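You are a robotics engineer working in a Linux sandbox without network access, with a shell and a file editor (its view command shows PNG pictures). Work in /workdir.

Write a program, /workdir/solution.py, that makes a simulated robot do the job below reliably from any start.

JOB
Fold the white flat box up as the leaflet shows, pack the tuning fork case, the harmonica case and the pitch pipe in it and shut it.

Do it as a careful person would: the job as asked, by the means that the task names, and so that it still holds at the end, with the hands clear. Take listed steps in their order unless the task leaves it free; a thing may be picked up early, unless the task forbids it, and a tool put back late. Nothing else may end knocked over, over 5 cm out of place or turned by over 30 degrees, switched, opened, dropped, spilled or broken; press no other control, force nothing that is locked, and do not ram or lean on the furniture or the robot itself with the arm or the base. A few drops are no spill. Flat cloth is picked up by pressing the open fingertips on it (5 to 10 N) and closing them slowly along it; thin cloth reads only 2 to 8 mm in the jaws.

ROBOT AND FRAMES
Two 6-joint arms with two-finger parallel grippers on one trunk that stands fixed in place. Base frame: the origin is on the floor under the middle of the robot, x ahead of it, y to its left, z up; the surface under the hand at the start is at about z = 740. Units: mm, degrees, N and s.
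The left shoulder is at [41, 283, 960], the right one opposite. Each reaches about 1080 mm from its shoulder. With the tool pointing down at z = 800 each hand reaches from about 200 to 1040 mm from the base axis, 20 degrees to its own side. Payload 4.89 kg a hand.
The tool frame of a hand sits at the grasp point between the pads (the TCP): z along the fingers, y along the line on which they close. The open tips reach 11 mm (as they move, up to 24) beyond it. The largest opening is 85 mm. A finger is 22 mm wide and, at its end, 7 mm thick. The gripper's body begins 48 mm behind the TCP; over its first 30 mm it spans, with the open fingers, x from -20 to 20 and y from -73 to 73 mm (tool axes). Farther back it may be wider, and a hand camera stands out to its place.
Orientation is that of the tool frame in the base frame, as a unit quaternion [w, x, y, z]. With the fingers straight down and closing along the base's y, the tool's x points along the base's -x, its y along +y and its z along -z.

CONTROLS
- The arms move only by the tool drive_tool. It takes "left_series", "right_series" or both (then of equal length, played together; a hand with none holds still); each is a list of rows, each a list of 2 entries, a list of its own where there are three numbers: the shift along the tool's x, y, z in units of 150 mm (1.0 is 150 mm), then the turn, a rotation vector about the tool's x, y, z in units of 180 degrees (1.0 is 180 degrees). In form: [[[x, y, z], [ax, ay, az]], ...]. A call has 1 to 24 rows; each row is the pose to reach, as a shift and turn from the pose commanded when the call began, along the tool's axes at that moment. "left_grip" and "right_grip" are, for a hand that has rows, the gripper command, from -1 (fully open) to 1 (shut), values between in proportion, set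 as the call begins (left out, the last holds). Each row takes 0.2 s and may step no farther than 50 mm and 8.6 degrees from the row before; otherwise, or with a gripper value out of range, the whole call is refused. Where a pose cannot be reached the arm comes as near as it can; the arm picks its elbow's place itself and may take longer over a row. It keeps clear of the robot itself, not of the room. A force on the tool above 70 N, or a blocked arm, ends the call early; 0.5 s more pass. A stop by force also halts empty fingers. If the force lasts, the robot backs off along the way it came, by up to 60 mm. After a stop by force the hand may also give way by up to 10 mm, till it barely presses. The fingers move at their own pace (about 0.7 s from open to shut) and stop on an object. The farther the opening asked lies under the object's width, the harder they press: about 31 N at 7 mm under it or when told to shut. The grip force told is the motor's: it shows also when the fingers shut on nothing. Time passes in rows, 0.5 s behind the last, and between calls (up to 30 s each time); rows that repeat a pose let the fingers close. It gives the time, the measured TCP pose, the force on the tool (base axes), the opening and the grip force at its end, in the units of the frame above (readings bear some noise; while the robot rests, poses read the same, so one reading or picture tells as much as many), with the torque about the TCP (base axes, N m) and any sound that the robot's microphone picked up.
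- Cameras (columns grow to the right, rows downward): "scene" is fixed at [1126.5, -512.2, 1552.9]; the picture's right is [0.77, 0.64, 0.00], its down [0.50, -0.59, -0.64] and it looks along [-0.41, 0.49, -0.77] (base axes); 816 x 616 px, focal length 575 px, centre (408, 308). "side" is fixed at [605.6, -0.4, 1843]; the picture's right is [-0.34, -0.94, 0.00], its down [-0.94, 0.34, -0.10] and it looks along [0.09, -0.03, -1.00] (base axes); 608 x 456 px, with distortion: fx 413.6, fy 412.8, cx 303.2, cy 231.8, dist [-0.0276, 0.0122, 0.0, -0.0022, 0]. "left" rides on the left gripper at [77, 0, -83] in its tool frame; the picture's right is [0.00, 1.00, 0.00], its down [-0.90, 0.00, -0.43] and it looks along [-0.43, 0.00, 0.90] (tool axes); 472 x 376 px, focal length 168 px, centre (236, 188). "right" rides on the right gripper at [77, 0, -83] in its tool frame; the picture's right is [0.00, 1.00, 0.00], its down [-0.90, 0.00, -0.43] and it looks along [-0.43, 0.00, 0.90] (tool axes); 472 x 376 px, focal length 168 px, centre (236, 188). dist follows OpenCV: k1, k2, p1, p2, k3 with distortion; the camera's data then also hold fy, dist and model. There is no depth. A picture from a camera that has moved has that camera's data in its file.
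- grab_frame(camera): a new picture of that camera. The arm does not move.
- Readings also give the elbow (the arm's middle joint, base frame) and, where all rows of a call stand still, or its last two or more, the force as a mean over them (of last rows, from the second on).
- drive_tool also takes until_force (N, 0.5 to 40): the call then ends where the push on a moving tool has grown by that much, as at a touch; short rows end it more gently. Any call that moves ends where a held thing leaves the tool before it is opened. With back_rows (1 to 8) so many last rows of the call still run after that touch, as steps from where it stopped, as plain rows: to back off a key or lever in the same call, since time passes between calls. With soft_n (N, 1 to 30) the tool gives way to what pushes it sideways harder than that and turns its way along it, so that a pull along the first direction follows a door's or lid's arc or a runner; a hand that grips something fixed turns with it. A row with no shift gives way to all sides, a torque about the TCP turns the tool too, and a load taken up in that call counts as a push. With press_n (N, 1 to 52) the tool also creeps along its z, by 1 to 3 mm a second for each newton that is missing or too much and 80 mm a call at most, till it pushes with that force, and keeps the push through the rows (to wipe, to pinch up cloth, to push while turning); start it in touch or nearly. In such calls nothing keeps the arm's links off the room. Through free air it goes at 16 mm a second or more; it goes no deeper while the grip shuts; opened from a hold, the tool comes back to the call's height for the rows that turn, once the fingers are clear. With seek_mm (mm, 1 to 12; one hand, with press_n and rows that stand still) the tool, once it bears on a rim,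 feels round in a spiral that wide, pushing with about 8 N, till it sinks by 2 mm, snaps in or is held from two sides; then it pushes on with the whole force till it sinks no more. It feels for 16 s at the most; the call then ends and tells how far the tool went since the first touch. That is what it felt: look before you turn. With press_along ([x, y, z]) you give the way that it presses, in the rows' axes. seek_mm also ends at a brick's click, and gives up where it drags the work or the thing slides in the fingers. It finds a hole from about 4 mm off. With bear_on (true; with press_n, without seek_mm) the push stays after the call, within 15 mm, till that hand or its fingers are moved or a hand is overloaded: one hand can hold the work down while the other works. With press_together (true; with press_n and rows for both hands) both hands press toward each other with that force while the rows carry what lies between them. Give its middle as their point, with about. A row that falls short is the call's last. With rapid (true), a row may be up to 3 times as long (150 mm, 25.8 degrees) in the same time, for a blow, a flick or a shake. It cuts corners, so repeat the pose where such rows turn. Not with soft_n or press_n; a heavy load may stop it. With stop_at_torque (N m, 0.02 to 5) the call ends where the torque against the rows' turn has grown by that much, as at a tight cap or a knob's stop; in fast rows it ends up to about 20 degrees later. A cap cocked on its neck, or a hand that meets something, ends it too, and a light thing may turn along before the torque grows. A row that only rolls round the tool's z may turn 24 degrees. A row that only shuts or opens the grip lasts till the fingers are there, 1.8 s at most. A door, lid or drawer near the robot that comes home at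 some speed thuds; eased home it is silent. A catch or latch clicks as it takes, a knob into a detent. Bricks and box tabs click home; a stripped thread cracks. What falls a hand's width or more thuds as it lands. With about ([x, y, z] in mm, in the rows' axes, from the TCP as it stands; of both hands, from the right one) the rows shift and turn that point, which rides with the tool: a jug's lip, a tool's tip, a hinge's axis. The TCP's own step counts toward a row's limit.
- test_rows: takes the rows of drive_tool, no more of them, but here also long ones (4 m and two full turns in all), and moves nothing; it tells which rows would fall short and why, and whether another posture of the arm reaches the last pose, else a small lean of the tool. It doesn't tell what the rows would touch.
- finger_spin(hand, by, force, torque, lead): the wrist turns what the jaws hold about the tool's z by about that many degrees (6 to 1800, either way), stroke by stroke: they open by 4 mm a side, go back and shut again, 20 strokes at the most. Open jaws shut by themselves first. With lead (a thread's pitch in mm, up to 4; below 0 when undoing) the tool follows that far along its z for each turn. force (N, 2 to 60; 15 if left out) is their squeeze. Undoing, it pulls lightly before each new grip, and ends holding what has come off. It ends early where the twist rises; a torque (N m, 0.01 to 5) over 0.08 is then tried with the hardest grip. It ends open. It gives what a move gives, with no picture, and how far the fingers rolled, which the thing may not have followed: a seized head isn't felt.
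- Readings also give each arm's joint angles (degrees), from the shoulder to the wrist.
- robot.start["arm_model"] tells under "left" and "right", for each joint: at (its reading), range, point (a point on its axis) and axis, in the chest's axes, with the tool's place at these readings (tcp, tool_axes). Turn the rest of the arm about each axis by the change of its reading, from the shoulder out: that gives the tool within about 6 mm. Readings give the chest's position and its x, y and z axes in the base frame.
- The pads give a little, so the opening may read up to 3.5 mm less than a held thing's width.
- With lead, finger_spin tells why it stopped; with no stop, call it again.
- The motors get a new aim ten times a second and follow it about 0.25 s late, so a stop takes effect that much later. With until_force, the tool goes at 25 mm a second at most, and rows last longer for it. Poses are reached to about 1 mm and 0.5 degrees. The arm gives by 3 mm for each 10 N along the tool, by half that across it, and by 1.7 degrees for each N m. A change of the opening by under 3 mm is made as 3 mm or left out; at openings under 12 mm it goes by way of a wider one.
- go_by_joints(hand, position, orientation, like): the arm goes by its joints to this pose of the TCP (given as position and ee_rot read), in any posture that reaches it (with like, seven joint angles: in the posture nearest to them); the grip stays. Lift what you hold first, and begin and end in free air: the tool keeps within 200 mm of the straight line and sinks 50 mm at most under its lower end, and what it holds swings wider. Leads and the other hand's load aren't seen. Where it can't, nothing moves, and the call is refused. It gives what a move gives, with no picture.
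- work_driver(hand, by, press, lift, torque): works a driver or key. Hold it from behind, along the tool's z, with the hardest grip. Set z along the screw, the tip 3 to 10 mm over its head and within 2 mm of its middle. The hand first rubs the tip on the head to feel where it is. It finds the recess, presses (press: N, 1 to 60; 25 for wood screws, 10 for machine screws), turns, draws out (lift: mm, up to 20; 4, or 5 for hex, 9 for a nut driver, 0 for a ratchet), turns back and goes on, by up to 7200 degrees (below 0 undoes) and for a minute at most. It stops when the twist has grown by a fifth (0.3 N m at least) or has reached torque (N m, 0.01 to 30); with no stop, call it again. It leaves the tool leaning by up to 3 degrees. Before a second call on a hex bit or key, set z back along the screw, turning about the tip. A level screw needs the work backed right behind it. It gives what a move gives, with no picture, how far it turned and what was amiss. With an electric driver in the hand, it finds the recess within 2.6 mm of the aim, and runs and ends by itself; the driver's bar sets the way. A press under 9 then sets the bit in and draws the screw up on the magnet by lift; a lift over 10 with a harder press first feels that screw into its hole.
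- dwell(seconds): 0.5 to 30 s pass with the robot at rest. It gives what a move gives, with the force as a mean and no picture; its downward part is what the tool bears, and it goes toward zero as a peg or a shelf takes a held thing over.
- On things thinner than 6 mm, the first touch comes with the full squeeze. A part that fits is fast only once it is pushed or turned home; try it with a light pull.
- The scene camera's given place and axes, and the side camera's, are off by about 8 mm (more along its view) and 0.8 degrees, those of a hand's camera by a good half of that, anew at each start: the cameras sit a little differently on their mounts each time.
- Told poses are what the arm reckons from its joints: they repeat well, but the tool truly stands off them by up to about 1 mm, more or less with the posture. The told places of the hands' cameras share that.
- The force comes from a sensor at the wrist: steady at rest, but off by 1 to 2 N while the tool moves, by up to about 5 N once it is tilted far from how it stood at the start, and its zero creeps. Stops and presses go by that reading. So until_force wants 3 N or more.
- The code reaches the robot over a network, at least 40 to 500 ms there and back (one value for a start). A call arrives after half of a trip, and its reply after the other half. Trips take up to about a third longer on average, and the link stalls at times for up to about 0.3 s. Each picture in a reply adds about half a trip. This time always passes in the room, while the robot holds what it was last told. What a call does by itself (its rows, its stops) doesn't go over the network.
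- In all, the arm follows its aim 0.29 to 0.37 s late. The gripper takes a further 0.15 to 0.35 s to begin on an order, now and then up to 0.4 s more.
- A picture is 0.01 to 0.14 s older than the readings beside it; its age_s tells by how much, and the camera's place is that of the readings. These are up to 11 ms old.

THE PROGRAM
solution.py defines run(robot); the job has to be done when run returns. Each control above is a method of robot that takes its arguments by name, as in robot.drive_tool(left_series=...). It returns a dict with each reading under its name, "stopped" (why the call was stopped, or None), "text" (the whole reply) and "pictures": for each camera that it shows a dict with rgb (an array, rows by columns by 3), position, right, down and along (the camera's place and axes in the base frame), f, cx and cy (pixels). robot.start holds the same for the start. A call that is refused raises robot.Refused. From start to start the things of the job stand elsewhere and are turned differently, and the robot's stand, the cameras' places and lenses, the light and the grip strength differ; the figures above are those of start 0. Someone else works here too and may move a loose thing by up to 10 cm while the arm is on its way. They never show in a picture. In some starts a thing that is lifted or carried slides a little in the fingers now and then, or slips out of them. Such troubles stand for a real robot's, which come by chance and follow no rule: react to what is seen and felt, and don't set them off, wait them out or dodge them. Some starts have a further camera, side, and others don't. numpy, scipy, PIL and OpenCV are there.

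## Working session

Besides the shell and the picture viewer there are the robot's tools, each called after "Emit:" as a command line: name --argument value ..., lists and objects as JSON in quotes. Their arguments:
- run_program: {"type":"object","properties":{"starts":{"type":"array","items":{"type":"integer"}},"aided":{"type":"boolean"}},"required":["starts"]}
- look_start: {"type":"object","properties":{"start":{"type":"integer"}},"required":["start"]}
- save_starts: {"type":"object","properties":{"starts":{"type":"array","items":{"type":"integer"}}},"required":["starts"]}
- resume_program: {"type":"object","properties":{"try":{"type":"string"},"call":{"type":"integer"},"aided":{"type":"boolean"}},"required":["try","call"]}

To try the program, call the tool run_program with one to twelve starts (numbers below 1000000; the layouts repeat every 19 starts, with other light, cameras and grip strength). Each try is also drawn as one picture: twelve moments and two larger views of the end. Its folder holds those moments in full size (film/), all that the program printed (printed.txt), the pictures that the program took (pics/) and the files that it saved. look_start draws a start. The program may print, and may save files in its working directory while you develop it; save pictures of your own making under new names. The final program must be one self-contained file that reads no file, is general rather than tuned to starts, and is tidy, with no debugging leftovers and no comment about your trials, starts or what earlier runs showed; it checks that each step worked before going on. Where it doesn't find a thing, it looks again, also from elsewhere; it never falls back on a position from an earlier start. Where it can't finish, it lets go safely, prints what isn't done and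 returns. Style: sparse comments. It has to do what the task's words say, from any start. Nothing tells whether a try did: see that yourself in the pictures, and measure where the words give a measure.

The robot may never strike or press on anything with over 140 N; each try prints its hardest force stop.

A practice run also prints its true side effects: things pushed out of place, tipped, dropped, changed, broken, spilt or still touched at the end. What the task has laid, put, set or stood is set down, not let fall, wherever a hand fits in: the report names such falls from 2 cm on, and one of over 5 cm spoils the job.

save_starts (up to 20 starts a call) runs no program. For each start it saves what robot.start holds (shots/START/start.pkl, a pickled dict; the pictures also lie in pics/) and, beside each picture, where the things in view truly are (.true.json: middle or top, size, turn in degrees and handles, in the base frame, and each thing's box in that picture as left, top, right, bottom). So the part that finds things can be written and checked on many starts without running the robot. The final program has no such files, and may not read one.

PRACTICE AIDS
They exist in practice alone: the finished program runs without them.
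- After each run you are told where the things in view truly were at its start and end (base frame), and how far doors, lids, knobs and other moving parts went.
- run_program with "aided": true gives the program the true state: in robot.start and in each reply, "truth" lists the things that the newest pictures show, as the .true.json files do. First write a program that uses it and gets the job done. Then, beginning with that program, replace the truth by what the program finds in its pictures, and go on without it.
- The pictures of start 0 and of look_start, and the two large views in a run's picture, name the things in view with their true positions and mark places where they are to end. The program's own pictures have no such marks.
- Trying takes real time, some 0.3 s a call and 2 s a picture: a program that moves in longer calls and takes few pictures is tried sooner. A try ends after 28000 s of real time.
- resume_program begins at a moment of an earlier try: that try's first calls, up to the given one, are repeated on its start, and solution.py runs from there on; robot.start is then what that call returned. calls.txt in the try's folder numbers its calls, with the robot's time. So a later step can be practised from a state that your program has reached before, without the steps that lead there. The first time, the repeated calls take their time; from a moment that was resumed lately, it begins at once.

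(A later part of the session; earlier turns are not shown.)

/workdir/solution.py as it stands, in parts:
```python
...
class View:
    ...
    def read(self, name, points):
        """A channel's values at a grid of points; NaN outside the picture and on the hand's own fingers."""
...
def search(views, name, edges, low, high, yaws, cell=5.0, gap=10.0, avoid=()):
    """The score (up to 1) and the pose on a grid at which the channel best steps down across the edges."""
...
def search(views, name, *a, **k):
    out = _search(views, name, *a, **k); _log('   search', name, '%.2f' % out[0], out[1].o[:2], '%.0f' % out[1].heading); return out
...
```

Emit:
run_program --starts '[55,42,43,46,52,44]' --aided true

```text
start 55: the program ran to its end; ended at 658 s after 323 calls; force stops 0; side effects: none; picture: runs/034_start55/film.png
truly, at the start (base frame, mm): white flat box middle [838.0, -138.0, 741.0], turned 30.0 degrees; tuning fork case middle [830.0, 258.0, 750.0], turned 172.0 degrees; white flat box inside top [838.0, -137.0, 743.0], turned 30.0 degrees; harmonica case middle [712.0, -384.0, 752.0], turned 68.0 degrees; pitch pipe middle [805.0, -430.0, 749.0], turned 140.0 degrees; white flat box lid flap middle [688.0, 124.0, 741.0], turned to 0.0 degrees (shut 90.0, open 0.0); white flat box left lid wing middle [638.0, -12.0, 741.0], turned to 0.0 degrees (shut 90.0, open 0.0); white flat box lid middle [736.0, 40.0, 741.0], turned to 0.0 degrees (shut 90.0, open 0.0); white flat box right lid wing middle [830.0, 98.0, 741.0], turned to 0.0 degrees (shut 90.0, open 0.0); white flat box left front ear middle [788.0, -292.0, 741.0], turned to -0.0 degrees (shut 90.0, open 0.0); white flat box left side middle [734.0, -198.0, 741.0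], turned to 0.0 degrees (shut 90.0, open 0.0); white flat box left back ear middle [682.0, -107.0, 741.0], turned to 0.0 degrees (shut 90.0, open 0.0); white flat box back wall middle [786.0, -47.0, 741.0], turned to -0.0 degrees (shut 90.0, open 0.0); white flat box right back ear middle [890.0, 13.0, 741.0], turned to 0.0 degrees (shut 90.0, open 0.0)
truly, at the end (base frame, mm): white flat box middle [711.0, -83.0, 741.0], turned 0.0 degrees; tuning fork case middle [699.0, -29.0, 753.0], turned -179.0 degrees; white flat box inside top [711.0, -81.0, 743.0], turned 0.0 degrees; harmonica case middle [681.0, -108.0, 755.0], turned 0.0 degrees; pitch pipe middle [765.0, -80.0, 752.0], turned 116.0 degrees; white flat box left front ear middle [644.0, -162.0, 765.0], turned to 89.6 degrees (shut 90.0, open 0.0); white flat box wall top middle [712.0, -161.0, 790.0], turned to 85.6 degrees (shut 90.0, open 0.0); white flat box front wall middle [712.0, -165.0, 766.0], turned to 89.4 degrees (shut 90.0, open 0.0); white flat box inner wall middle [712.0, -158.0, 766.0], turned to 93.5 degrees (shut 90.0, open 0.0); white flat box lid flap middle [712.0, -153.0, 763.0], turned to 84.7 degrees (shut 90.0, open 0.0); white flat box right front ear middle [779.0, -161.0, 765.0], turned to 89.6 degrees (shut 90.0, open 0.0); white flat box left side middle [615.0, -83.0, 766.0], turned to 90.3 degrees (shut 90.0, open 0.0); white flat box left lid wing middle [619.0, -79.0, 768.0], turned to 89.4 degrees (shut 90.0, open 0.0); white flat box lid middle [711.0, -76.0, 786.0], turned to 94.9 degrees (shut 90.0, open 0.0); white flat box right lid wing middle [803.0, -78.0, 768.0], turned to 90.7 degrees (shut 90.0, open 0.0); white flat box right side middle [808.0, -82.0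, 766.0], turned to 90.1 degrees (shut 90.0, open 0.0)
truly, parts that move: white flat box lid flap turns from 90 (shut) to 0 (open) degrees: 0 at the start, -0.1 to 111.5 on the way, 84.7 at the end; white flat box left lid wing turns from 90 (shut) to 0 (open) degrees: 0 at the start, -0.1 to 170.9 on the way, 89.4 at the end; white flat box lid turns from 90 (shut) to 0 (open) degrees: 0 at the start, -0.7 to 95 on the way, 94.9 at the end; white flat box right lid wing turns from 90 (shut) to 0 (open) degrees: 0 at the start, 0 to 172 on the way, 90.7 at the end; white flat box left front ear turns from 90 (shut) to 0 (open) degrees: -0 at the start, -78.5 to 146 on the way, 89.6 at the end; white flat box left side turns from 90 (shut) to 0 (open) degrees: 0 at the start, -1.6 to 161.2 on the way, 90.3 at the end; white flat box left back ear turns from 90 (shut) to 0 (open) degrees: 0 at the start, -78.5 to 172 on the way, 89.4 at the end; white flat box back wall turns from 90 (shut) to 0 (open) degrees: -0 at the start, -0.1 to 90.6 on the way, 87.5 at the end
  edge 601 leaflet [1041.4 -200. ] 6 side 1
  drag [ 838.  -137.8] 30.1 [702.4 -80. ]
  latch True clicks 2
  skip tuck
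  open: bw=48 fw=89 iw=94 lbe~92 lfe=90 llw=90 ls~90 lid=37 lf=57 rbe=92 rfe=90 rlw=92 rs~90 wt=86
  pressed True
The box is folded, packed and shut.
end #323 t657 cpu 9

start 42: the program ran to its end; ended at 572 s after 294 calls; force stops 0; side effects: none; picture: runs/034_start42/film.png
truly, at the start (base frame, mm): white flat box middle [682.0, -114.0, 741.0], turned 15.0 degrees; tuning fork case middle [608.0, 295.0, 750.0], turned 20.0 degrees; white flat box inside top [681.0, -112.0, 743.0], turned 15.0 degrees; harmonica case middle [605.0, -416.0, 752.0], turned -155.0 degrees; pitch pipe middle [792.0, -398.0, 749.0], turned -47.0 degrees; white flat box left lid wing middle [522.0, 61.0, 741.0], turned to 0.0 degrees (shut 90.0, open 0.0); white flat box left front ear middle [593.0, -248.0, 741.0], turned to -0.0 degrees (shut 90.0, open 0.0); white flat box lid middle [630.0, 86.0, 741.0], turned to 0.0 degrees (shut 90.0, open 0.0); white flat box left back ear middle [539.0, -43.0, 741.0], turned to 0.0 degrees (shut 90.0, open 0.0); white flat box back wall middle [655.0, -12.0, 741.0], turned to -0.0 degrees (shut 90.0, open 0.0); white flat box inner wall middle [723.0, -269.0, 741.0], turned to 0.0 degrees (shut 90.0, open 0.0); white flat box lid flap middle [605.0, 179.0, 741.0], turned to 0.0 degrees (shut 90.0, open 0.0); white flat box wall top middle [716.0, -243.0, 741.0], turned to -0.0 degrees (shut 90.0, open 0.0); white flat box front wall middle [709.0, -216.0, 741.0], turned to -0.0 degrees (shut 90.0, open 0.0); white flat box left side middle [565.0, -144.0, 741.0], turned to 0.0 degrees (shut 90.0, open 0.0); white flat box right lid wing middle [736.0, 117.0, 741.0], turned to 0.0 degrees (shut 90.0, open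 0.0)
truly, at the end (base frame, mm): white flat box middle [613.0, -82.0, 741.0], turned 0.0 degrees; tuning fork case middle [600.0, -28.0, 753.0], turned 0.0 degrees; white flat box inside top [613.0, -80.0, 743.0], turned 0.0 degrees; harmonica case middle [582.0, -106.0, 755.0], turned 180.0 degrees; pitch pipe middle [667.0, -79.0, 752.0], turned -73.0 degrees; white flat box wall top middle [613.0, -160.0, 790.0], turned to 85.0 degrees (shut 90.0, open 0.0); white flat box front wall middle [613.0, -163.0, 766.0], turned to 89.4 degrees (shut 90.0, open 0.0); white flat box inner wall middle [613.0, -156.0, 767.0], turned to 94.1 degrees (shut 90.0, open 0.0); white flat box left front ear middle [546.0, -160.0, 765.0], turned to 89.6 degrees (shut 90.0, open 0.0); white flat box lid flap middle [613.0, -152.0, 763.0], turned to 84.8 degrees (shut 90.0, open 0.0); white flat box right front ear middle [681.0, -160.0, 765.0], turned to 89.6 degrees (shut 90.0, open 0.0); white flat box lid middle [613.0, -74.0, 786.0], turned to 94.9 degrees (shut 90.0, open 0.0); white flat box left side middle [517.0, -82.0, 766.0], turned to 90.3 degrees (shut 90.0, open 0.0); white flat box left lid wing middle [521.0, -77.0, 768.0], turned to 90.4 degrees (shut 90.0, open 0.0); white flat box right side middle [710.0, -81.0, 766.0], turned to 90.1 degrees (shut 90.0, open 0.0); white flat box right lid wing middle [705.0, -77.0, 768.0], turned to 90.4 degrees (shut 90.0, open 0.0)
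truly, parts that move: white flat box left lid wing turns from 90 (shut) to 0 (open) degrees: 0 at the start, 0 to 172 on the way, 90.4 at the end; white flat box left front ear turns from 90 (shut) to 0 (open) degrees: -0 at the start, -78.9 to 145.1 on the way, 89.6 at the end; white flat box lid turns from 90 (shut) to 0 (open) degrees: 0 at the start, -0.8 to 95 on the way, 94.9 at the end; white flat box left back ear turns from 90 (shut) to 0 (open) degrees: 0 at the start, -78.9 to 172 on the way, 89.4 at the end; white flat box back wall turns from 90 (shut) to 0 (open) degrees: -0 at the start, -0.1 to 90.6 on the way, 87.5 at the end; white flat box inner wall turns from 90 (shut) to 0 (open) degrees: 0 at the start, 0 to 108.3 on the way, 94.1 at the end; white flat box lid flap turns from 90 (shut) to 0 (open) degrees: 0 at the start, 0 to 114.4 on the way, 84.8 at the end; white flat box wall top turns from 90 (shut) to 0 (open) degrees: -0 at the start, -0 to 98.7 on the way, 85 at the end
  edge 502 leaflet [ 926.8 -160. ] -15 side 1
  drag [ 682.2 -112.5] 14.7 [602.8 -80. ]
  latch True clicks 2
  pressed True
The box is folded, packed and shut.
end #294 t572 cpu 9

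start 43: the program ran to its end; ended at 745 s after 343 calls; force stops 0; side effects: none; picture: runs/034_start43/film.png
truly, at the start (base frame, mm): white flat box middle [784.0, 138.0, 741.0], turned 124.0 degrees; tuning fork case middle [601.0, 315.0, 750.0], turned 117.0 degrees; white flat box inside top [782.0, 137.0, 743.0], turned 124.0 degrees; harmonica case middle [644.0, -291.0, 752.0], turned -151.0 degrees; pitch pipe middle [845.0, -280.0, 749.0], turned -23.0 degrees; white flat box right back ear middle [629.0, 178.0, 741.0], turned to 0.0 degrees (shut 90.0, open 0.0); white flat box right side middle [716.0, 237.0, 741.0], turned to 0.0 degrees (shut 90.0, open 0.0); white flat box left lid wing middle [673.0, -71.0, 741.0], turned to 0.0 degrees (shut 90.0, open 0.0); white flat box right lid wing middle [549.0, 111.0, 741.0], turned to 0.0 degrees (shut 90.0, open 0.0); white flat box right front ear middle [805.0, 298.0, 741.0], turned to -0.0 degrees (shut 90.0, open 0.0); white flat box back wall middle [696.0, 78.0, 741.0], turned to -0.0 degrees (shut 90.0, open 0.0); white flat box left back ear middle [765.0, -21.0, 741.0], turned to 0.0 degrees (shut 90.0, open 0.0); white flat box lid flap middle [534.0, -33.0, 741.0], turned to 0.0 degrees (shut 90.0, open 0.0); white flat box lid middle [613.0, 22.0, 741.0], turned to 0.0 degrees (shut 90.0, open 0.0); white flat box front wall middle [871.0, 197.0, 741.0], turned to -0.0 degrees (shut 90.0, open 0.0); white flat box wall top middle [894.0, 213.0, 741.0], turned to -0.0 degrees (shut 90.0, open 0.0)
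truly, at the end (base frame, mm): white flat box middle [609.0, 81.0, 741.0], turned -180.0 degrees; tuning fork case middle [596.0, 30.0, 753.0], turned -180.0 degrees; white flat box inside top [609.0, 80.0, 743.0], turned -180.0 degrees; harmonica case middle [578.0, 106.0, 755.0], turned -179.0 degrees; pitch pipe middle [663.0, 80.0, 752.0], turned 3.0 degrees; white flat box wall top middle [608.0, 160.0, 790.0], turned to 86.4 degrees (shut 90.0, open 0.0); white flat box front wall middle [608.0, 163.0, 766.0], turned to 89.4 degrees (shut 90.0, open 0.0); white flat box inner wall middle [608.0, 156.0, 766.0], turned to 92.7 degrees (shut 90.0, open 0.0); white flat box right front ear middle [541.0, 159.0, 765.0], turned to 89.6 degrees (shut 90.0, open 0.0); white flat box lid flap middle [608.0, 152.0, 763.0], turned to 84.8 degrees (shut 90.0, open 0.0); white flat box left front ear middle [676.0, 160.0, 766.0], turned to 89.6 degrees (shut 90.0, open 0.0); white flat box lid middle [609.0, 74.0, 786.0], turned to 94.9 degrees (shut 90.0, open 0.0); white flat box right side middle [513.0, 81.0, 766.0], turned to 90.3 degrees (shut 90.0, open 0.0); white flat box right lid wing middle [517.0, 76.0, 768.0], turned to 90.4 degrees (shut 90.0, open 0.0); white flat box left side middle [706.0, 82.0, 766.0], turned to 89.7 degrees (shut 90.0, open 0.0); white flat box left lid wing middle [701.0, 77.0, 768.0], turned to 91.0 degrees (shut 90.0, open 0.0)
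truly, parts that move: white flat box right back ear turns from 90 (shut) to 0 (open) degrees: 0 at the start, -78.5 to 172 on the way, 89.4 at the end; white flat box right side turns from 90 (shut) to 0 (open) degrees: 0 at the start, -1 to 161.2 on the way, 90.3 at the end; white flat box left lid wing turns from 90 (shut) to 0 (open) degrees: 0 at the start, 0 to 172 on the way, 91 at the end; white flat box right lid wing turns from 90 (shut) to 0 (open) degrees: 0 at the start, 0 to 172 on the way, 90.4 at the end; white flat box right front ear turns from 90 (shut) to 0 (open) degrees: -0 at the start, -78.5 to 145.7 on the way, 89.6 at the end; white flat box back wall turns from 90 (shut) to 0 (open) degrees: -0 at the start, -0.1 to 90.6 on the way, 87.5 at the end; white flat box left back ear turns from 90 (shut) to 0 (open) degrees: 0 at the start, -72.1 to 172 on the way, 89.4 at the end; white flat box lid flap turns from 90 (shut) to 0 (open) degrees: 0 at the start, 0 to 112.1 on the way, 84.8 at the end
  edge 500 leaflet [ 990.3 -140. ] 6 side -1
  drag [782.3 136.7] -55.8 [601.3  80. ]
  drag [577.  87.] -8.7 [601.3  80. ]
  latch True clicks 2
  skip tuck
  open: bw=48 fw=89 iw=93 lbe=93 lfe=90 llw=92 ls~90 lid=37 lf=57 rbe~94 rfe=90 rlw=91 rs~90 wt=86
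  pressed True
The box is folded, packed and shut.
end #343 t745 cpu 10

start 46: the program ran to its end; ended at 541 s after 291 calls; force stops 0; side effects: none; picture: runs/034_start46/film.png
truly, at the start (base frame, mm): white flat box middle [752.0, 59.0, 741.0], turned 50.0 degrees; tuning fork case middle [702.0, 476.0, 750.0], turned -24.0 degrees; white flat box inside top [751.0, 60.0, 743.0], turned 50.0 degrees; harmonica case middle [621.0, -311.0, 752.0], turned 69.0 degrees; pitch pipe middle [931.0, -316.0, 749.0], turned 90.0 degrees; white flat box right back ear middle [749.0, 219.0, 741.0], turned to 0.0 degrees (shut 90.0, open 0.0); white flat box right lid wing middle [662.0, 278.0, 741.0], turned to 0.0 degrees (shut 90.0, open 0.0); white flat box back wall middle [671.0, 127.0, 741.0], turned to -0.0 degrees (shut 90.0, open 0.0); white flat box lid middle [594.0, 191.0, 741.0], turned to -0.0 degrees (shut 90.0, open 0.0); white flat box right side middle [829.0, 152.0, 741.0], turned to 0.0 degrees (shut 90.0, open 0.0); white flat box lid flap middle [520.0, 253.0, 741.0], turned to 0.0 degrees (shut 90.0, open 0.0); white flat box left lid wing middle [521.0, 109.0, 741.0], turned to 0.0 degrees (shut 90.0, open 0.0); white flat box left back ear middle [594.0, 34.0, 741.0], turned to 0.0 degrees (shut 90.0, open 0.0); white flat box left side middle [675.0, -33.0, 741.0], turned to 0.0 degrees (shut 90.0, open 0.0); white flat box right front ear middle [912.0, 83.0, 741.0], turned to -0.0 degrees (shut 90.0, open 0.0); white flat box front wall middle [833.0, -9.0, 741.0], turned to -0.0 degrees (shut 90.0, open 0.0)
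truly, at the end (base frame, mm): white flat box middle [659.0, -20.0, 741.0], turned -2.0 degrees; tuning fork case middle [649.0, 33.0, 753.0], turned -1.0 degrees; white flat box inside top [659.0, -19.0, 743.0], turned -2.0 degrees; harmonica case middle [629.0, -45.0, 755.0], turned -2.0 degrees; pitch pipe middle [713.0, -20.0, 752.0], turned 64.0 degrees; white flat box wall top middle [657.0, -99.0, 790.0], turned to 85.4 degrees (shut 90.0, open 0.0); white flat box left front ear middle [590.0, -97.0, 765.0], turned to 89.6 degrees (shut 90.0, open 0.0); white flat box front wall middle [657.0, -102.0, 766.0], turned to 89.4 degrees (shut 90.0, open 0.0); white flat box inner wall middle [657.0, -95.0, 766.0], turned to 93.7 degrees (shut 90.0, open 0.0); white flat box lid flap middle [657.0, -91.0, 763.0], turned to 84.7 degrees (shut 90.0, open 0.0); white flat box right front ear middle [724.0, -101.0, 765.0], turned to 89.6 degrees (shut 90.0, open 0.0); white flat box left back ear middle [592.0, 60.0, 765.0], turned to 89.5 degrees (shut 90.0, open 0.0); white flat box back wall middle [662.0, 62.0, 766.0], turned to 87.5 degrees (shut 90.0, open 0.0); white flat box right back ear middle [731.0, 56.0, 765.0], turned to 89.4 degrees (shut 90.0, open 0.0); white flat box lid middle [659.0, -13.0, 786.0], turned to 94.9 degrees (shut 90.0, open 0.0); white flat box left side middle [563.0, -18.0, 766.0], turned to 90.5 degrees (shut 90.0, open 0.0)
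truly, parts that move: white flat box right back ear turns from 90 (shut) to 0 (open) degrees: 0 at the start, -71.4 to 172 on the way, 89.4 at the end; white flat box right lid wing turns from 90 (shut) to 0 (open) degrees: 0 at the start, 0 to 172 on the way, 89.5 at the end; white flat box back wall turns from 90 (shut) to 0 (open) degrees: -0 at the start, -0.1 to 90.6 on the way, 87.5 at the end; white flat box lid turns from 90 (shut) to 0 (open) degrees: -0 at the start, -0.7 to 95 on the way, 94.9 at the end; white flat box right side turns from 90 (shut) to 0 (open) degrees: 0 at the start, 0 to 160.1 on the way, 90.3 at the end; white flat box lid flap turns from 90 (shut) to 0 (open) degrees: 0 at the start, 0 to 113.1 on the way, 84.7 at the end; white flat box left lid wing turns from 90 (shut) to 0 (open) degrees: 0 at the start, 0 to 172 on the way, 89.4 at the end; white flat box left back ear turns from 90 (shut) to 0 (open) degrees: 0 at the start, -78.6 to 172 on the way, 89.5 at the end
  edge 552 leaflet [1002.5   90. ] 9 side 1
  drag [752.7  60.1] 50.6 [653.5 -10. ]
  drag [664.1 -18.9] 4.0 [653.5 -20. ]
  latch True clicks 2
  pressed True
The box is folded, packed and shut.
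end #291 t540 cpu 10

start 52: the program ran to its end; ended at 577 s after 285 calls; force stops 0; side effects: none; picture: runs/034_start52/film.png
truly, at the start (base frame, mm): white flat box middle [728.0, -148.0, 741.0], turned 33.0 degrees; tuning fork case middle [697.0, 410.0, 750.0], turned -81.0 degrees; white flat box inside top [727.0, -146.0, 743.0], turned 33.0 degrees; harmonica case middle [692.0, -453.0, 752.0], turned -82.0 degrees; pitch pipe middle [859.0, -472.0, 749.0], turned 59.0 degrees; white flat box lid flap middle [563.0, 106.0, 741.0], turned to 0.0 degrees (shut 90.0, open 0.0); white flat box right lid wing middle [706.0, 88.0, 741.0], turned to 0.0 degrees (shut 90.0, open 0.0); white flat box lid middle [615.0, 25.0, 741.0], turned to 0.0 degrees (shut 90.0, open 0.0); white flat box left front ear middle [686.0, -303.0, 741.0], turned to -0.0 degrees (shut 90.0, open 0.0); white flat box left lid wing middle [521.0, -32.0, 741.0], turned to 0.0 degrees (shut 90.0, open 0.0); white flat box right back ear middle [772.0, 6.0, 741.0], turned to 0.0 degrees (shut 90.0, open 0.0); white flat box back wall middle [670.0, -59.0, 741.0], turned to -0.0 degrees (shut 90.0, open 0.0); white flat box left side middle [627.0, -213.0, 741.0], turned to 0.0 degrees (shut 90.0, open 0.0); white flat box left back ear middle [570.0, -125.0, 741.0], turned to 0.0 degrees (shut 90.0, open 0.0); white flat box right side middle [829.0, -82.0, 741.0], turned to 0.0 degrees (shut 90.0, open 0.0); white flat box front wall middle [786.0, -236.0, 741.0], turned to -0.0 degrees (shut 90.0, open 0.0)
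truly, at the end (base frame, mm): white flat box middle [607.0, -83.0, 741.0], turned -1.0 degrees; white flat box inside top [607.0, -82.0, 743.0], turned -1.0 degrees; harmonica case middle [577.0, -109.0, 755.0], turned 0.0 degrees; pitch pipe middle [661.0, -82.0, 752.0], turned 33.0 degrees; white flat box wall top middle [606.0, -162.0, 790.0], turned to 87.1 degrees (shut 90.0, open 0.0); white flat box front wall middle [606.0, -165.0, 766.0], turned to 89.4 degrees (shut 90.0, open 0.0); white flat box inner wall middle [606.0, -158.0, 766.0], turned to 92.1 degrees (shut 90.0, open 0.0); white flat box lid flap middle [607.0, -154.0, 763.0], turned to 84.8 degrees (shut 90.0, open 0.0); white flat box left front ear middle [539.0, -161.0, 765.0], turned to 89.6 degrees (shut 90.0, open 0.0); white flat box right front ear middle [673.0, -163.0, 765.0], turned to 89.6 degrees (shut 90.0, open 0.0); white flat box lid middle [607.0, -76.0, 786.0], turned to 94.9 degrees (shut 90.0, open 0.0); white flat box left side middle [511.0, -82.0, 766.0], turned to 90.7 degrees (shut 90.0, open 0.0); white flat box left lid wing middle [515.0, -78.0, 768.0], turned to 90.3 degrees (shut 90.0, open 0.0); white flat box right side middle [704.0, -85.0, 766.0], turned to 90.5 degrees (shut 90.0, open 0.0); white flat box right lid wing middle [699.0, -80.0, 768.0], turned to 90.3 degrees (shut 90.0, open 0.0); white flat box back wall middle [608.0, -1.0, 766.0], turned to 87.5 degrees (shut 90.0, open 0.0)
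truly, parts that move: white flat box lid flap turns from 90 (shut) to 0 (open) degrees: 0 at the start, -0.1 to 111.2 on the way, 84.8 at the end; white flat box right lid wing turns from 90 (shut) to 0 (open) degrees: 0 at the start, 0 to 172 on the way, 90.3 at the end; white flat box lid turns from 90 (shut) to 0 (open) degrees: 0 at the start, -0.9 to 95 on the way, 94.9 at the end; white flat box left front ear turns from 90 (shut) to 0 (open) degrees: -0 at the start, -78.8 to 145.2 on the way, 89.6 at the end; white flat box left lid wing turns from 90 (shut) to 0 (open) degrees: 0 at the start, 0 to 172 on the way, 90.3 at the end; white flat box right back ear turns from 90 (shut) to 0 (open) degrees: 0 at the start, -75.1 to 172 on the way, 89.5 at the end; white flat box back wall turns from 90 (shut) to 0 (open) degrees: -0 at the start, -0.1 to 90.6 on the way, 87.5 at the end; white flat box left side turns from 90 (shut) to 0 (open) degrees: 0 at the start, -1.3 to 161.3 on the way, 90.7 at the end
  edge 501 leaflet [951.2 -60. ] -12 side 1
  drag [ 727.5 -146.9] 33.0 [602.2 -80. ]
  ! #76 fold_ears:954/fold_ear:942/grip:128 ['stopped in row 1 (right hand): the held thing left the tool; the commanded pose is now the measured one']
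  latch True clicks 2
  pressed True
The box is folded, packed and shut.
end #285 t577 cpu 10

start 44: the program ran to its end; ended at 588 s after 298 calls; force stops 0; side effects: none; picture: runs/034_start44/film.png
truly, at the start (base frame, mm): white flat box middle [642.0, 105.0, 741.0], turned 4.0 degrees; tuning fork case middle [675.0, 518.0, 750.0], turned -69.0 degrees; white flat box inside top [642.0, 107.0, 743.0], turned 4.0 degrees; harmonica case middle [618.0, -307.0, 752.0], turned -158.0 degrees; pitch pipe middle [906.0, -155.0, 749.0], turned -155.0 degrees; white flat box lid flap middle [622.0, 407.0, 741.0], turned to 0.0 degrees (shut 90.0, open 0.0); white flat box right lid wing middle [738.0, 321.0, 741.0], turned to 0.0 degrees (shut 90.0, open 0.0); white flat box lid middle [628.0, 311.0, 741.0], turned to 0.0 degrees (shut 90.0, open 0.0); white flat box right back ear middle [755.0, 218.0, 741.0], turned to 0.0 degrees (shut 90.0, open 0.0); white flat box back wall middle [635.0, 211.0, 741.0], turned to -0.0 degrees (shut 90.0, open 0.0); white flat box left lid wing middle [518.0, 307.0, 741.0], turned to 0.0 degrees (shut 90.0, open 0.0); white flat box inner wall middle [652.0, -54.0, 741.0], turned to 0.0 degrees (shut 90.0, open 0.0); white flat box wall top middle [651.0, -28.0, 741.0], turned to -0.0 degrees (shut 90.0, open 0.0); white flat box front wall middle [649.0, 0.0, 741.0], turned to -0.0 degrees (shut 90.0, open 0.0); white flat box left back ear middle [515.0, 202.0, 741.0], turned to 0.0 degrees (shut 90.0, open 0.0); white flat box left front ear middle [529.0, -10.0, 741.0], turned to -0.0 degrees (shut 90.0, open 0.0)
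truly, at the end (base frame, mm): white flat box middle [560.0, -14.0, 741.0], turned -1.0 degrees; tuning fork case middle [546.0, 39.0, 753.0], turned -1.0 degrees; white flat box inside top [560.0, -12.0, 743.0], turned -1.0 degrees; harmonica case middle [527.0, -39.0, 755.0], turned 179.0 degrees; pitch pipe middle [614.0, -15.0, 752.0], turned 180.0 degrees; white flat box wall top middle [558.0, -92.0, 790.0], turned to 86.1 degrees (shut 90.0, open 0.0); white flat box right front ear middle [625.0, -94.0, 766.0], turned to 89.6 degrees (shut 90.0, open 0.0); white flat box front wall middle [558.0, -96.0, 766.0], turned to 89.4 degrees (shut 90.0, open 0.0); white flat box inner wall middle [558.0, -89.0, 766.0], turned to 93.1 degrees (shut 90.0, open 0.0); white flat box lid flap middle [558.0, -84.0, 763.0], turned to 84.7 degrees (shut 90.0, open 0.0); white flat box left front ear middle [491.0, -91.0, 766.0], turned to 89.6 degrees (shut 90.0, open 0.0); white flat box back wall middle [561.0, 69.0, 766.0], turned to 87.5 degrees (shut 90.0, open 0.0); white flat box right back ear middle [631.0, 63.0, 766.0], turned to 89.4 degrees (shut 90.0, open 0.0); white flat box left back ear middle [492.0, 66.0, 766.0], turned to 89.4 degrees (shut 90.0, open 0.0); white flat box lid middle [560.0, -7.0, 786.0], turned to 94.9 degrees (shut 90.0, open 0.0); white flat box right side middle [656.0, -16.0, 766.0], turned to 89.7 degrees (shut 90.0, open 0.0)
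truly, parts that move: white flat box lid flap turns from 90 (shut) to 0 (open) degrees: 0 at the start, 0 to 112.3 on the way, 84.7 at the end; white flat box right lid wing turns from 90 (shut) to 0 (open) degrees: 0 at the start, 0 to 172 on the way, 90.5 at the end; white flat box lid turns from 90 (shut) to 0 (open) degrees: 0 at the start, -0.8 to 95 on the way, 94.9 at the end; white flat box right back ear turns from 90 (shut) to 0 (open) degrees: 0 at the start, -75 to 172 on the way, 89.4 at the end; white flat box back wall turns from 90 (shut) to 0 (open) degrees: -0 at the start, -0.1 to 90.6 on the way, 87.5 at the end; white flat box left lid wing turns from 90 (shut) to 0 (open) degrees: 0 at the start, 0 to 172 on the way, 90.2 at the end; white flat box inner wall turns from 90 (shut) to 0 (open) degrees: 0 at the start, 0 to 108.1 on the way, 93.1 at the end; white flat box wall top turns from 90 (shut) to 0 (open) degrees: -0 at the start, -0.1 to 98.6 on the way, 86.1 at the end
  edge 450 leaflet [845.4 150. ] -9 side 1
  drag [641.1 105. ] 3.6 [551.4 -10. ]
  fold (96.5, -25) gave -0.2 False
  latch True clicks 2
  pressed True
The box is folded, packed and shut.
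end #298 t588 cpu 10
```

```bash
cd /workdir; for s in 55 42 43 46 52 44; do echo "--- $s"; grep -E "^>>|  rel #|  loc #" runs/034_start$s/log.txt >/dev/null; grep -E "  rel #" runs/034_start$s/log.txt | sed -E 's/.*rel #([0-9]+) ([0-9.]+) .*err (\[.*\]) ([-0-9.]+) \|.*/\2\3/' | tr -s ' ' | tr '\n' ' '; echo; grep -E "  contrast" runs/034_start$s/log.txt | sed -E "s/.*\('([a-z ]+)', *(-?1)\) ([0-9.-]+).*/\1\2=\3/" | tr '\n' ' '; echo; grep "  loc #" runs/034_start$s/log.txt | sed -E 's/.*#([0-9]+) ([a-z]+) .*base ([0-9]+) err (.*)/\2 b\3 \4/' | tr -s ' ' | tr '\n' ';'; echo; done; grep -B16 -A3 "gave -0.2 False" runs/034_start44/log.txt | cut -c1-170
```

```text
--- 55
1.00[ 0.2 -0.6] 1.00[-0.2 -0.8] 1.00[ 0.1 -0.7] 1.00[ 0.1 -0.4] 1.00[-0.1 -0.1] 1.00[-0. -0.2] 1.00[-0.1 -0.1] 1.00[ 0.3 -0.1] 0.96[0.2 0.1] 0.96[0.1 0.1] 0.95[-0.1 0.3] 0.92[0. 0.6] 0.93[-0. 0.6] 0.84[0.1 0.5] 0.76[0. 0.6] 0.74[0.6 0.6] 
ear out-1=0.06 ear in-1=0.22 ear out1=0.00 ear in1=0.28 shut-1=0.29 
tuni b0 [1.1 1. ] -0 z0 ;harm b0 [0.6 0.6] -0 z0 ;pitc b0 [0.8 0. ] 0 z0 ;tuni b0 [1. 0.8] -1 z0 ;tuni b0 [0.4 1. ] -0 z0 ;harm b0 [0.6 0.1] -1 z0 ;harm b0 [0.6 0.2] -1 z0 ;tuni b0 [0.6 1.1] -0 z0 ;tuni b3 [0.8 0.2] 0 z3 inbox [-12.6 52.6];harm b0 [0.4 0.3] -1 z0 ;harm b3 [-2.4 0.8] 0 z3 inbox [-27.6 -27.1];pitc b0 [ 0.7 -0.1] 0 z0 ;pitc b3 [1.1 0.5] 0 z3 inbox [52.9 1.1];
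--- 42
1.00[-0.2 -0.9] 1.00[-0.5 -1.2] 1.00[-0.4 -1.3] 1.00[-0. -1.4] 1.00[-0.4 -1.4] 1.00[-0.3 -1.2] 1.00[-0.2 -1.3] 0.97[ 0.1 -0.9] 0.98[-0.2 -0.8] 0.98[-0.3 -0.8] 0.94[ 0.2 -0.2] 0.95[ 0. -0.2] 0.91[ 0. -0.2] 0.85[ 0.4 -0. ] 0.87[ 0.2 -0.3] 
ear out-1=0.04 ear in-1=0.37 ear out1=0.00 ear in1=0.38 shut-1=0.33 
tuni b0 [ 0.2 -0.2] 0 z0 ;harm b0 [-1.2 -1.2] -0 z0 ;pitc b0 [ 0.2 -0.8] 0 z0 ;tuni b0 [0.1 0.1] 0 z0 ;tuni b0 [ 0.6 -0.2] 0 z0 ;tuni b0 [ 0.3 -0.2] 0 z0 ;tuni b3 [ 0. -1.6] 0 z3 inbox [-13.4 53.1];harm b0 [-0.9 -0.9] -0 z0 ;harm b3 [-2.2 -0.7] -0 z3 inbox [-29.2 -25.7];pitc b0 [ 0.4 -1. ] 0 z0 ;pitc b10 [ 3.8 -0.7] 0 z3 inbox [50.2 2.4];
--- 43
1.00[-0. -1.8] 1.00[-0.2 -1.8] 1.00[-0.2 -1.9] 1.00[ 0.9 -1.2] 1.00[ 1.1 -0.6] 1.00[ 0.9 -1.1] 1.00[ 1.2 -1.2] 1.00[ 0.9 -1.1] 1.00[ 0.9 -0.7] 0.96[ 1.2 -0.7] 0.97[ 0.9 -0.7] 0.98[ 1.1 -0.2] 0.96[ 0.9 -0.1] 0.93[0.9 0.1] 0.91[ 0.8 -0.1] 0.93[ 0.9 -0.1] 0.91[0.9 0.2] 
ear out-1=0.11 ear in-1=0.19 ear out1=0.00 ear in1=0.06 shut-1=0.35 
tuni b0 [0.8 0.2] 1 z0 ;harm b0 [-0.4 0. ] -0 z0 ;pitc b0 [0.7 0.1] 0 z0 ;tuni b0 [ 0.8 -0. ] 1 z0 ;tuni b0 [1.2 0.6] -0 z0 ;harm b0 [-0.5 -0.2] -0 z0 ;harm b0 [-0.3 -0.4] 0 z0 ;tuni b0 [1. 0.9] -0 z0 ;tuni b3 [ 1. -0.1] 0 z3 inbox [-12.7 51.2];harm b0 [-0.3 -0.2] 0 z0 ;harm b3 [-1.9 -0.1] 0 z3 inbox [-28.1 -26.2];pitc b0 [0.8 0.1] 0 z0 ;pitc b3 [ 1.8 -0.2] 0 z3 inbox [54. 1.6];
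--- 46
1.00[-1. -0.3] 1.00[-0.8 -0.4] 1.00[-0.9 -0.5] 1.00[-0.4 -0.8] 1.00[-0.8 -0.6] 1.00[-0.9 -0.6] 1.00[-1. -0.4] 0.98[-0.6 -0.7] 0.97[-0.4 -0.5] 0.97[-0.5 -0.5] 0.94[-0.6 -0.1] 0.94[-0.6 -0.1] 0.94[-0.7 -0.1] 0.94[-0.4 -0. ] 0.92[-0.4 0.1] 
ear out-1=0.02 ear in-1=0.28 ear out1=-0.00 ear in1=0.33 shut-1=0.34 
tuni b0 [1.2 0.5] -0 z0 ;harm b0 [0. 1.2] -0 z0 ;pitc b0 [-0.4 -0.8] 0 z0 ;tuni b0 [0.9 0.2] -1 z0 ;tuni b3 [ 1.1 -0. ] 0 z3 inbox [-13.3 51.8];harm b0 [0.3 1.4] 0 z0 ;harm b3 [-3.5 -0.6] -0 z3 inbox [-26.8 -26.1];pitc b0 [-0.1 -0.6] 0 z0 ;pitc b0 [-0.5 0.1] 0 z0 ;pitc b3 [-0. -1.] 0 z3 inbox [53.4 2.6];
--- 52
1.00[-0.1 -0.8] 1.00[ 0.1 -0.9] 1.00[ 0.2 -1.1] 1.00[ 0.4 -1.1] 0.98[ 0.1 -0.8] 0.98[ 0.4 -1.1] 0.98[ 0.4 -0.5] 0.97[ 0.5 -0.2] 0.98[ 0.4 -0.2] 0.97[0.2 0.1] 0.97[-0.1 0.1] 0.95[-0.1 0.3] 0.96[0.1 0.3] 0.89[0.1 0.2] 
ear out-1=0.06 ear in-1=0.46 ear out1=0.01 ear in1=0.26 shut-1=0.33 
tuni b0 [0.4 0.2] -0 z0 ;harm b0 [0.2 0.2] -0 z0 ;pitc b0 [ 0.6 -1. ] 0 z0 ;tuni b0 [0.6 0.5] -0 z0 ;tuni b3 [ 1.2 -1. ] -1 z3 inbox [-13.8 52.7];harm b0 [0.2 0.3] -0 z0 ;harm b3 [ 0.2 -0.6] 1 z3 inbox [-30.9 -25.7];pitc b0 [ 0.4 -0.5] 0 z0 ;pitc b0 [ 0.4 -0.7] 0 z0 ;pitc b3 [ 0.3 -0.8] 0 z3 inbox [54. 2.4];
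--- 44
1.00[0.7 0.3] 1.00[1.4 0.2] 1.00[1. 0.5] 1.00[1.1 0.5] 1.00[1. 0.3] 1.00[0.7 0.6] 1.00[0.9 0.4] 0.98[1.4 0.7] 0.97[0.9 0.8] 0.97[1.1 0.6] 0.94[1.1 1.5] 0.95[1.1 1.4] 0.94[1.2 1.5] 0.94[1.1 1.5] 0.90[1.3 1.5] 
ear out-1=0.03 ear in-1=0.36 ear out1=0.00 ear in1=0.33 shut-1=0.31 
tuni b0 [-0.1 -0.1] -0 z0 ;harm b0 [0.4 0.5] -0 z0 ;pitc b0 [0.7 1.1] 0 z0 ;tuni b0 [-0.5 -0.1] 0 z0 ;tuni b3 [0.5 1. ] 0 z3 inbox [-14.6 51.4];harm b0 [0.7 0.5] -0 z0 ;harm b3 [-2. 1.] 0 z3 inbox [-29.1 -26.9];pitc b0 [0.8 0.9] 0 z0 ;pitc b0 [1.4 0.7] 0 z0 ;pitc b3 [0.9 0.7] 0 z3 inbox [54.3 0.4];
  fold (-96.5, -25) gave 4.4 True
#49 t94 fold_sides:920/fold_panel:912/relocate:642/look_at_box:593/look_from:583/rise:538 l*[ 44.   42.  100.4] F[ 0.7  0.4 -0.2] w0.0 r*[-124.8  -25.8  108.6] F[ 0.  -0.
#50 t96 fold_sides:920/fold_panel:912/relocate:642/look_at_box:593/look_from:584 l*[ 19.7 269.5 175.2] F[0.2 0.3 0. ] w85.3 r*[ 19.4 -38.4 175.4] F[-0.2 -0.3  0.2] w85.3 
   fit light 1.00 [554.4 -13.4] 0.5 cpu 0.0
  rel #52 1.00 box [554.4 -13.4] 0.5 err [1.  0.5] 0.1 | lfe=-38 ls=84
#53 t98 fold_sides:920/fold_panel:911/fold:882/station:547/rise:538 l*[ 19.6 268.9 175.2] F[0.2 0.7 0.1] w85.3 r*[ 16.2 -38.9 175.4] F[-0.1 -0.2  0. ] w85.3 
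#54 t102 fold_sides:920/fold_panel:911/fold:882/station:553 l*[-45.4  40.2  32.8] F[0.4 0.6 0.6] w0.0 r*[160.7 -26.1  27.3] F[ 0.1  0.2 -0.1] w0.0 
#55 t104 fold_sides:920/fold_panel:911/fold:883/press:132 l*[-45.   40.9  24.7] F[-9.2  3.3 40.2] w0.0 r[160.  -25.9  28.2] F[-0.3  0.2 -0.2] w0.0 
#56 t105 fold_sides:920/fold_panel:911/fold:885 l[-44.8  40.9  24.7] F[-8.6  3.2 40. ] w0.0 r*[160.  -25.9  23.6] F[ 0.6 -0.1  1.8] w0.0 ["stopped in row 4 (right hand): 
#57 t108 fold_sides:920/fold_panel:911/fold:889 l[-44.8  40.8  24.7] F[-9.1  3.  40.7] w0.0 r*[155.9 -25.8  23.8] F[18.3  1.5  4. ] w0.0 
#58 t111 fold_sides:920/fold_panel:911/fold:894 l[-44.8  40.6  24.7] F[-8.1  2.6 40.1] w0.0 r*[123.8 -26.   34. ] F[ 0.5 -0.2 -0.3] w0.0 
#59 t114 fold_sides:920/fold_panel:911/fold:896 l[-44.6  40.6  24.7] F[-7.6  2.4 39.9] w0.0 r*[162.9 -24.8  27.9] F[-0.5  0.4  0.3] w0.0 
#60 t116 fold_sides:920/fold_panel:911/fold:897/press:132 l[-44.5  40.6  24.7] F[-7.4  2.3 40. ] w0.0 r*[156.  -24.7  29.1] F[8.1 0.9 1. ] w0.0 
#61 t118 fold_sides:920/fold_panel:911/fold:900 l[-44.6  40.6  24.8] F[-6.7  2.  39.7] w0.0 r*[136.4 -25.1  53.8] F[ 0.5  0.3 -0.2] w0.0 
#62 t122 fold_sides:920/fold_panel:911/fold:904 l[-44.4  40.5  24.8] F[-6.   1.7 39.5] w0.0 r*[ 68.8 -25.2  28.7] F[ 0.2 -0.1  0.2] w0.0 
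#63 t124 fold_sides:920/fold_panel:911/fold:906 l[-44.3  40.5  24.8] F[-6.3  2.1 40. ] w0.0 r*[129.7 -24.9  58.8] F[-0.6 -0.2  0.2] w0.0 
>>   fold (96.5, -25) gave -0.2 False
#64 t125 fold_sides:920/fold_panel:912/relocate:642/look_at_box:593/look_from:583/rise:538 l*[-45.3  40.6 104.6] F[ 0.2  0.8 -0.3] w0.0 r*[129.8 -25.7 108.3] F[ 0.1 -0.4 
#65 t127 fold_sides:920/fold_panel:912/relocate:642/look_at_box:593/look_from:584 l*[ 21.2 270.2 175. ] F[ 0.2  0.9 -0.3] w84.8 r*[ 18.1 -39.6 174.2] F[ 0.3 -0.7 -0.5] w8
   fit light 1.00 [554.9 -14.1] -0.1 cpu 0.0
```

```bash
cd /workdir; grep -A18 "gave -0.2 False" runs/034_start44/log.txt | sed -n '5,19p' | sed -E 's/fold_sides[^ ]*fold:/f:/; s/l\*?\[[^]]*\] F\[[^]]*\] w[0-9.]+//' | cut -c1-120; for s in 033_start0 033_start4 033_start5 033_start14 034_start55 034_start42 034_start43 034_start46 034_start52 034_start44; do python3 - $s <<'E'
import sys,re,numpy as np
L=open(f'/workdir/runs/{sys.argv[1]}/log.txt').read().split('\n')
src=open(f'/workdir/runs/{sys.argv[1]}/solution.py').read().split('\n')
ln=lambda s:[i+1 for i,l in enumerate(src) if s in l][0]
a=ln('for angle in angles], press_n=push'); b=ln('for angle in angles[1:]], press_n=8'); c=ln('13 if far else 6')
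out=[]
for l in L:
    m=re.search(r'fold:(\d+) .*?[lr]\*\[([^]]*)\] F\[([^]]*)\]',l)
    if m and int(m[1]) in (a,b,c):
        p=np.array(m[2].split(),float); f=np.array(m[3].split(),float)
        k=0 if abs(p[0])>30 else 1
        out.append(('| %.0f/%.0f'%(p[k],np.linalg.norm(f))) if int(m[1])==a else '%.1f'%np.linalg.norm(f))
print(sys.argv[1][9:],' '.join(out))
E
done
```

```text
  rel #67 1.00 box [554.9 -14.1] -0.1 err [1.1 0.5] 0.1 | lfe=-38 ls=84 rs=6
#68 t129 f:882/station:547/rise:538  r*[ 18.3 -38.7 174.1] F[ 0.1 -0.3 -0.4] w85.3 
#69 t132 f:882/station:553  r*[161.6 -24.5  28.1] F[-0.2 -0.   0.7] w0.0 
#70 t134 f:883/press:132  r[161.2 -24.7  29. ] F[0.2 0.2 0.2] w0.0 
#71 t136 f:885  r*[161.6 -24.8  23.3] F[-0.2 -0.6  3.2] w0.0 
#72 t138 f:889  r*[155.5 -25.   23.8] F[16.4  1.5  6. ] w0.0 
#73 t142 f:894  r*[151.4 -25.7  37.6] F[21.5 -0.1  7.9] w0.0 
#74 t143 f:896  r*[155.8 -24.3  23.6] F[1.1 0.5 2.5] w0.0 
#75 t145 f:897/press:132  r*[154.4 -24.9  23.9] F[6.3 1.  1. ] w0.0 
#76 t147 f:900  r*[142.2 -24.9  48.4] F[ 4.1  0.2 -2.4] w0.0 
#77 t151 f:904  r*[ 71.8 -25.   38.8] F[ 3.3 -2.7 22. ] w0.0 
#78 t153 f:906  r*[126.4 -24.7  55. ] F[-0.4  0.2  0.2] w0.0 
  fold (96.5, -25) gave 0.2 True
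#79 t154 fold_sides:920/fold_panel:912/relocate:642/look_at_box:593/look_from:583/rise:538  r*[127.  -24.5 108.8] F[-0.1
#80 t157 fold_sides:920/fold_panel:912/relocate:642/look_at_box:593/look_from:584  r*[ 20.8 -40.3 174.9] F[0.2 0.  0. ] 
0 | -145/26 4.8 23.1 | 153/24 4.6 19.5 | -187/31 2.8 2.2 | -132/24 5.9 4.9 | 140/22 6.0 6.1 | 329/24 5.5 2.9
4 | -143/25 4.4 26.8 | 152/22 4.3 22.3
5 | -143/25 5.0 27.4 | 130/1 5.7 23.6
14 | -140/14 4.9 26.3 | 127/0 5.5 20.3
55 | -147/25 4.9 24.0 | 152/21 6.2 23.3 | -186/29 4.0 3.7 | -135/21 6.8 3.2 | 140/21 6.6 7.0 | 329/22 4.5 4.0
42 | -140/14 4.2 27.7 | 151/22 4.9 20.7 | -189/30 2.9 2.6 | -128/15 5.0 5.9 | 139/23 5.9 5.4 | 330/22 4.2 4.3
43 | -144/25 4.8 24.4 | 152/22 4.5 24.4 | -187/30 3.1 3.1 | -132/25 5.3 4.6 | 140/23 5.1 7.2 | 330/25 4.3 4.5
46 | -146/26 4.5 25.0 | 152/20 5.8 24.4 | -186/28 2.9 3.0 | -127/13 5.0 6.4 | 139/21 5.8 4.8 | 329/24 4.7 4.1
52 | -144/26 4.7 25.8 | 152/23 4.7 21.9 | -188/29 3.3 2.5 | -134/24 5.1 4.9 | 140/21 5.8 6.6 | 330/25 4.8 5.1
44 | -144/24 5.5 24.7 | 124/1 0.6 0.3 | 151/23 4.8 22.4 | -186/30 3.5 3.7 | -133/25 5.4 8.8 | 140/21 6.0 7.2 | 314/1 7.1 4.9
```

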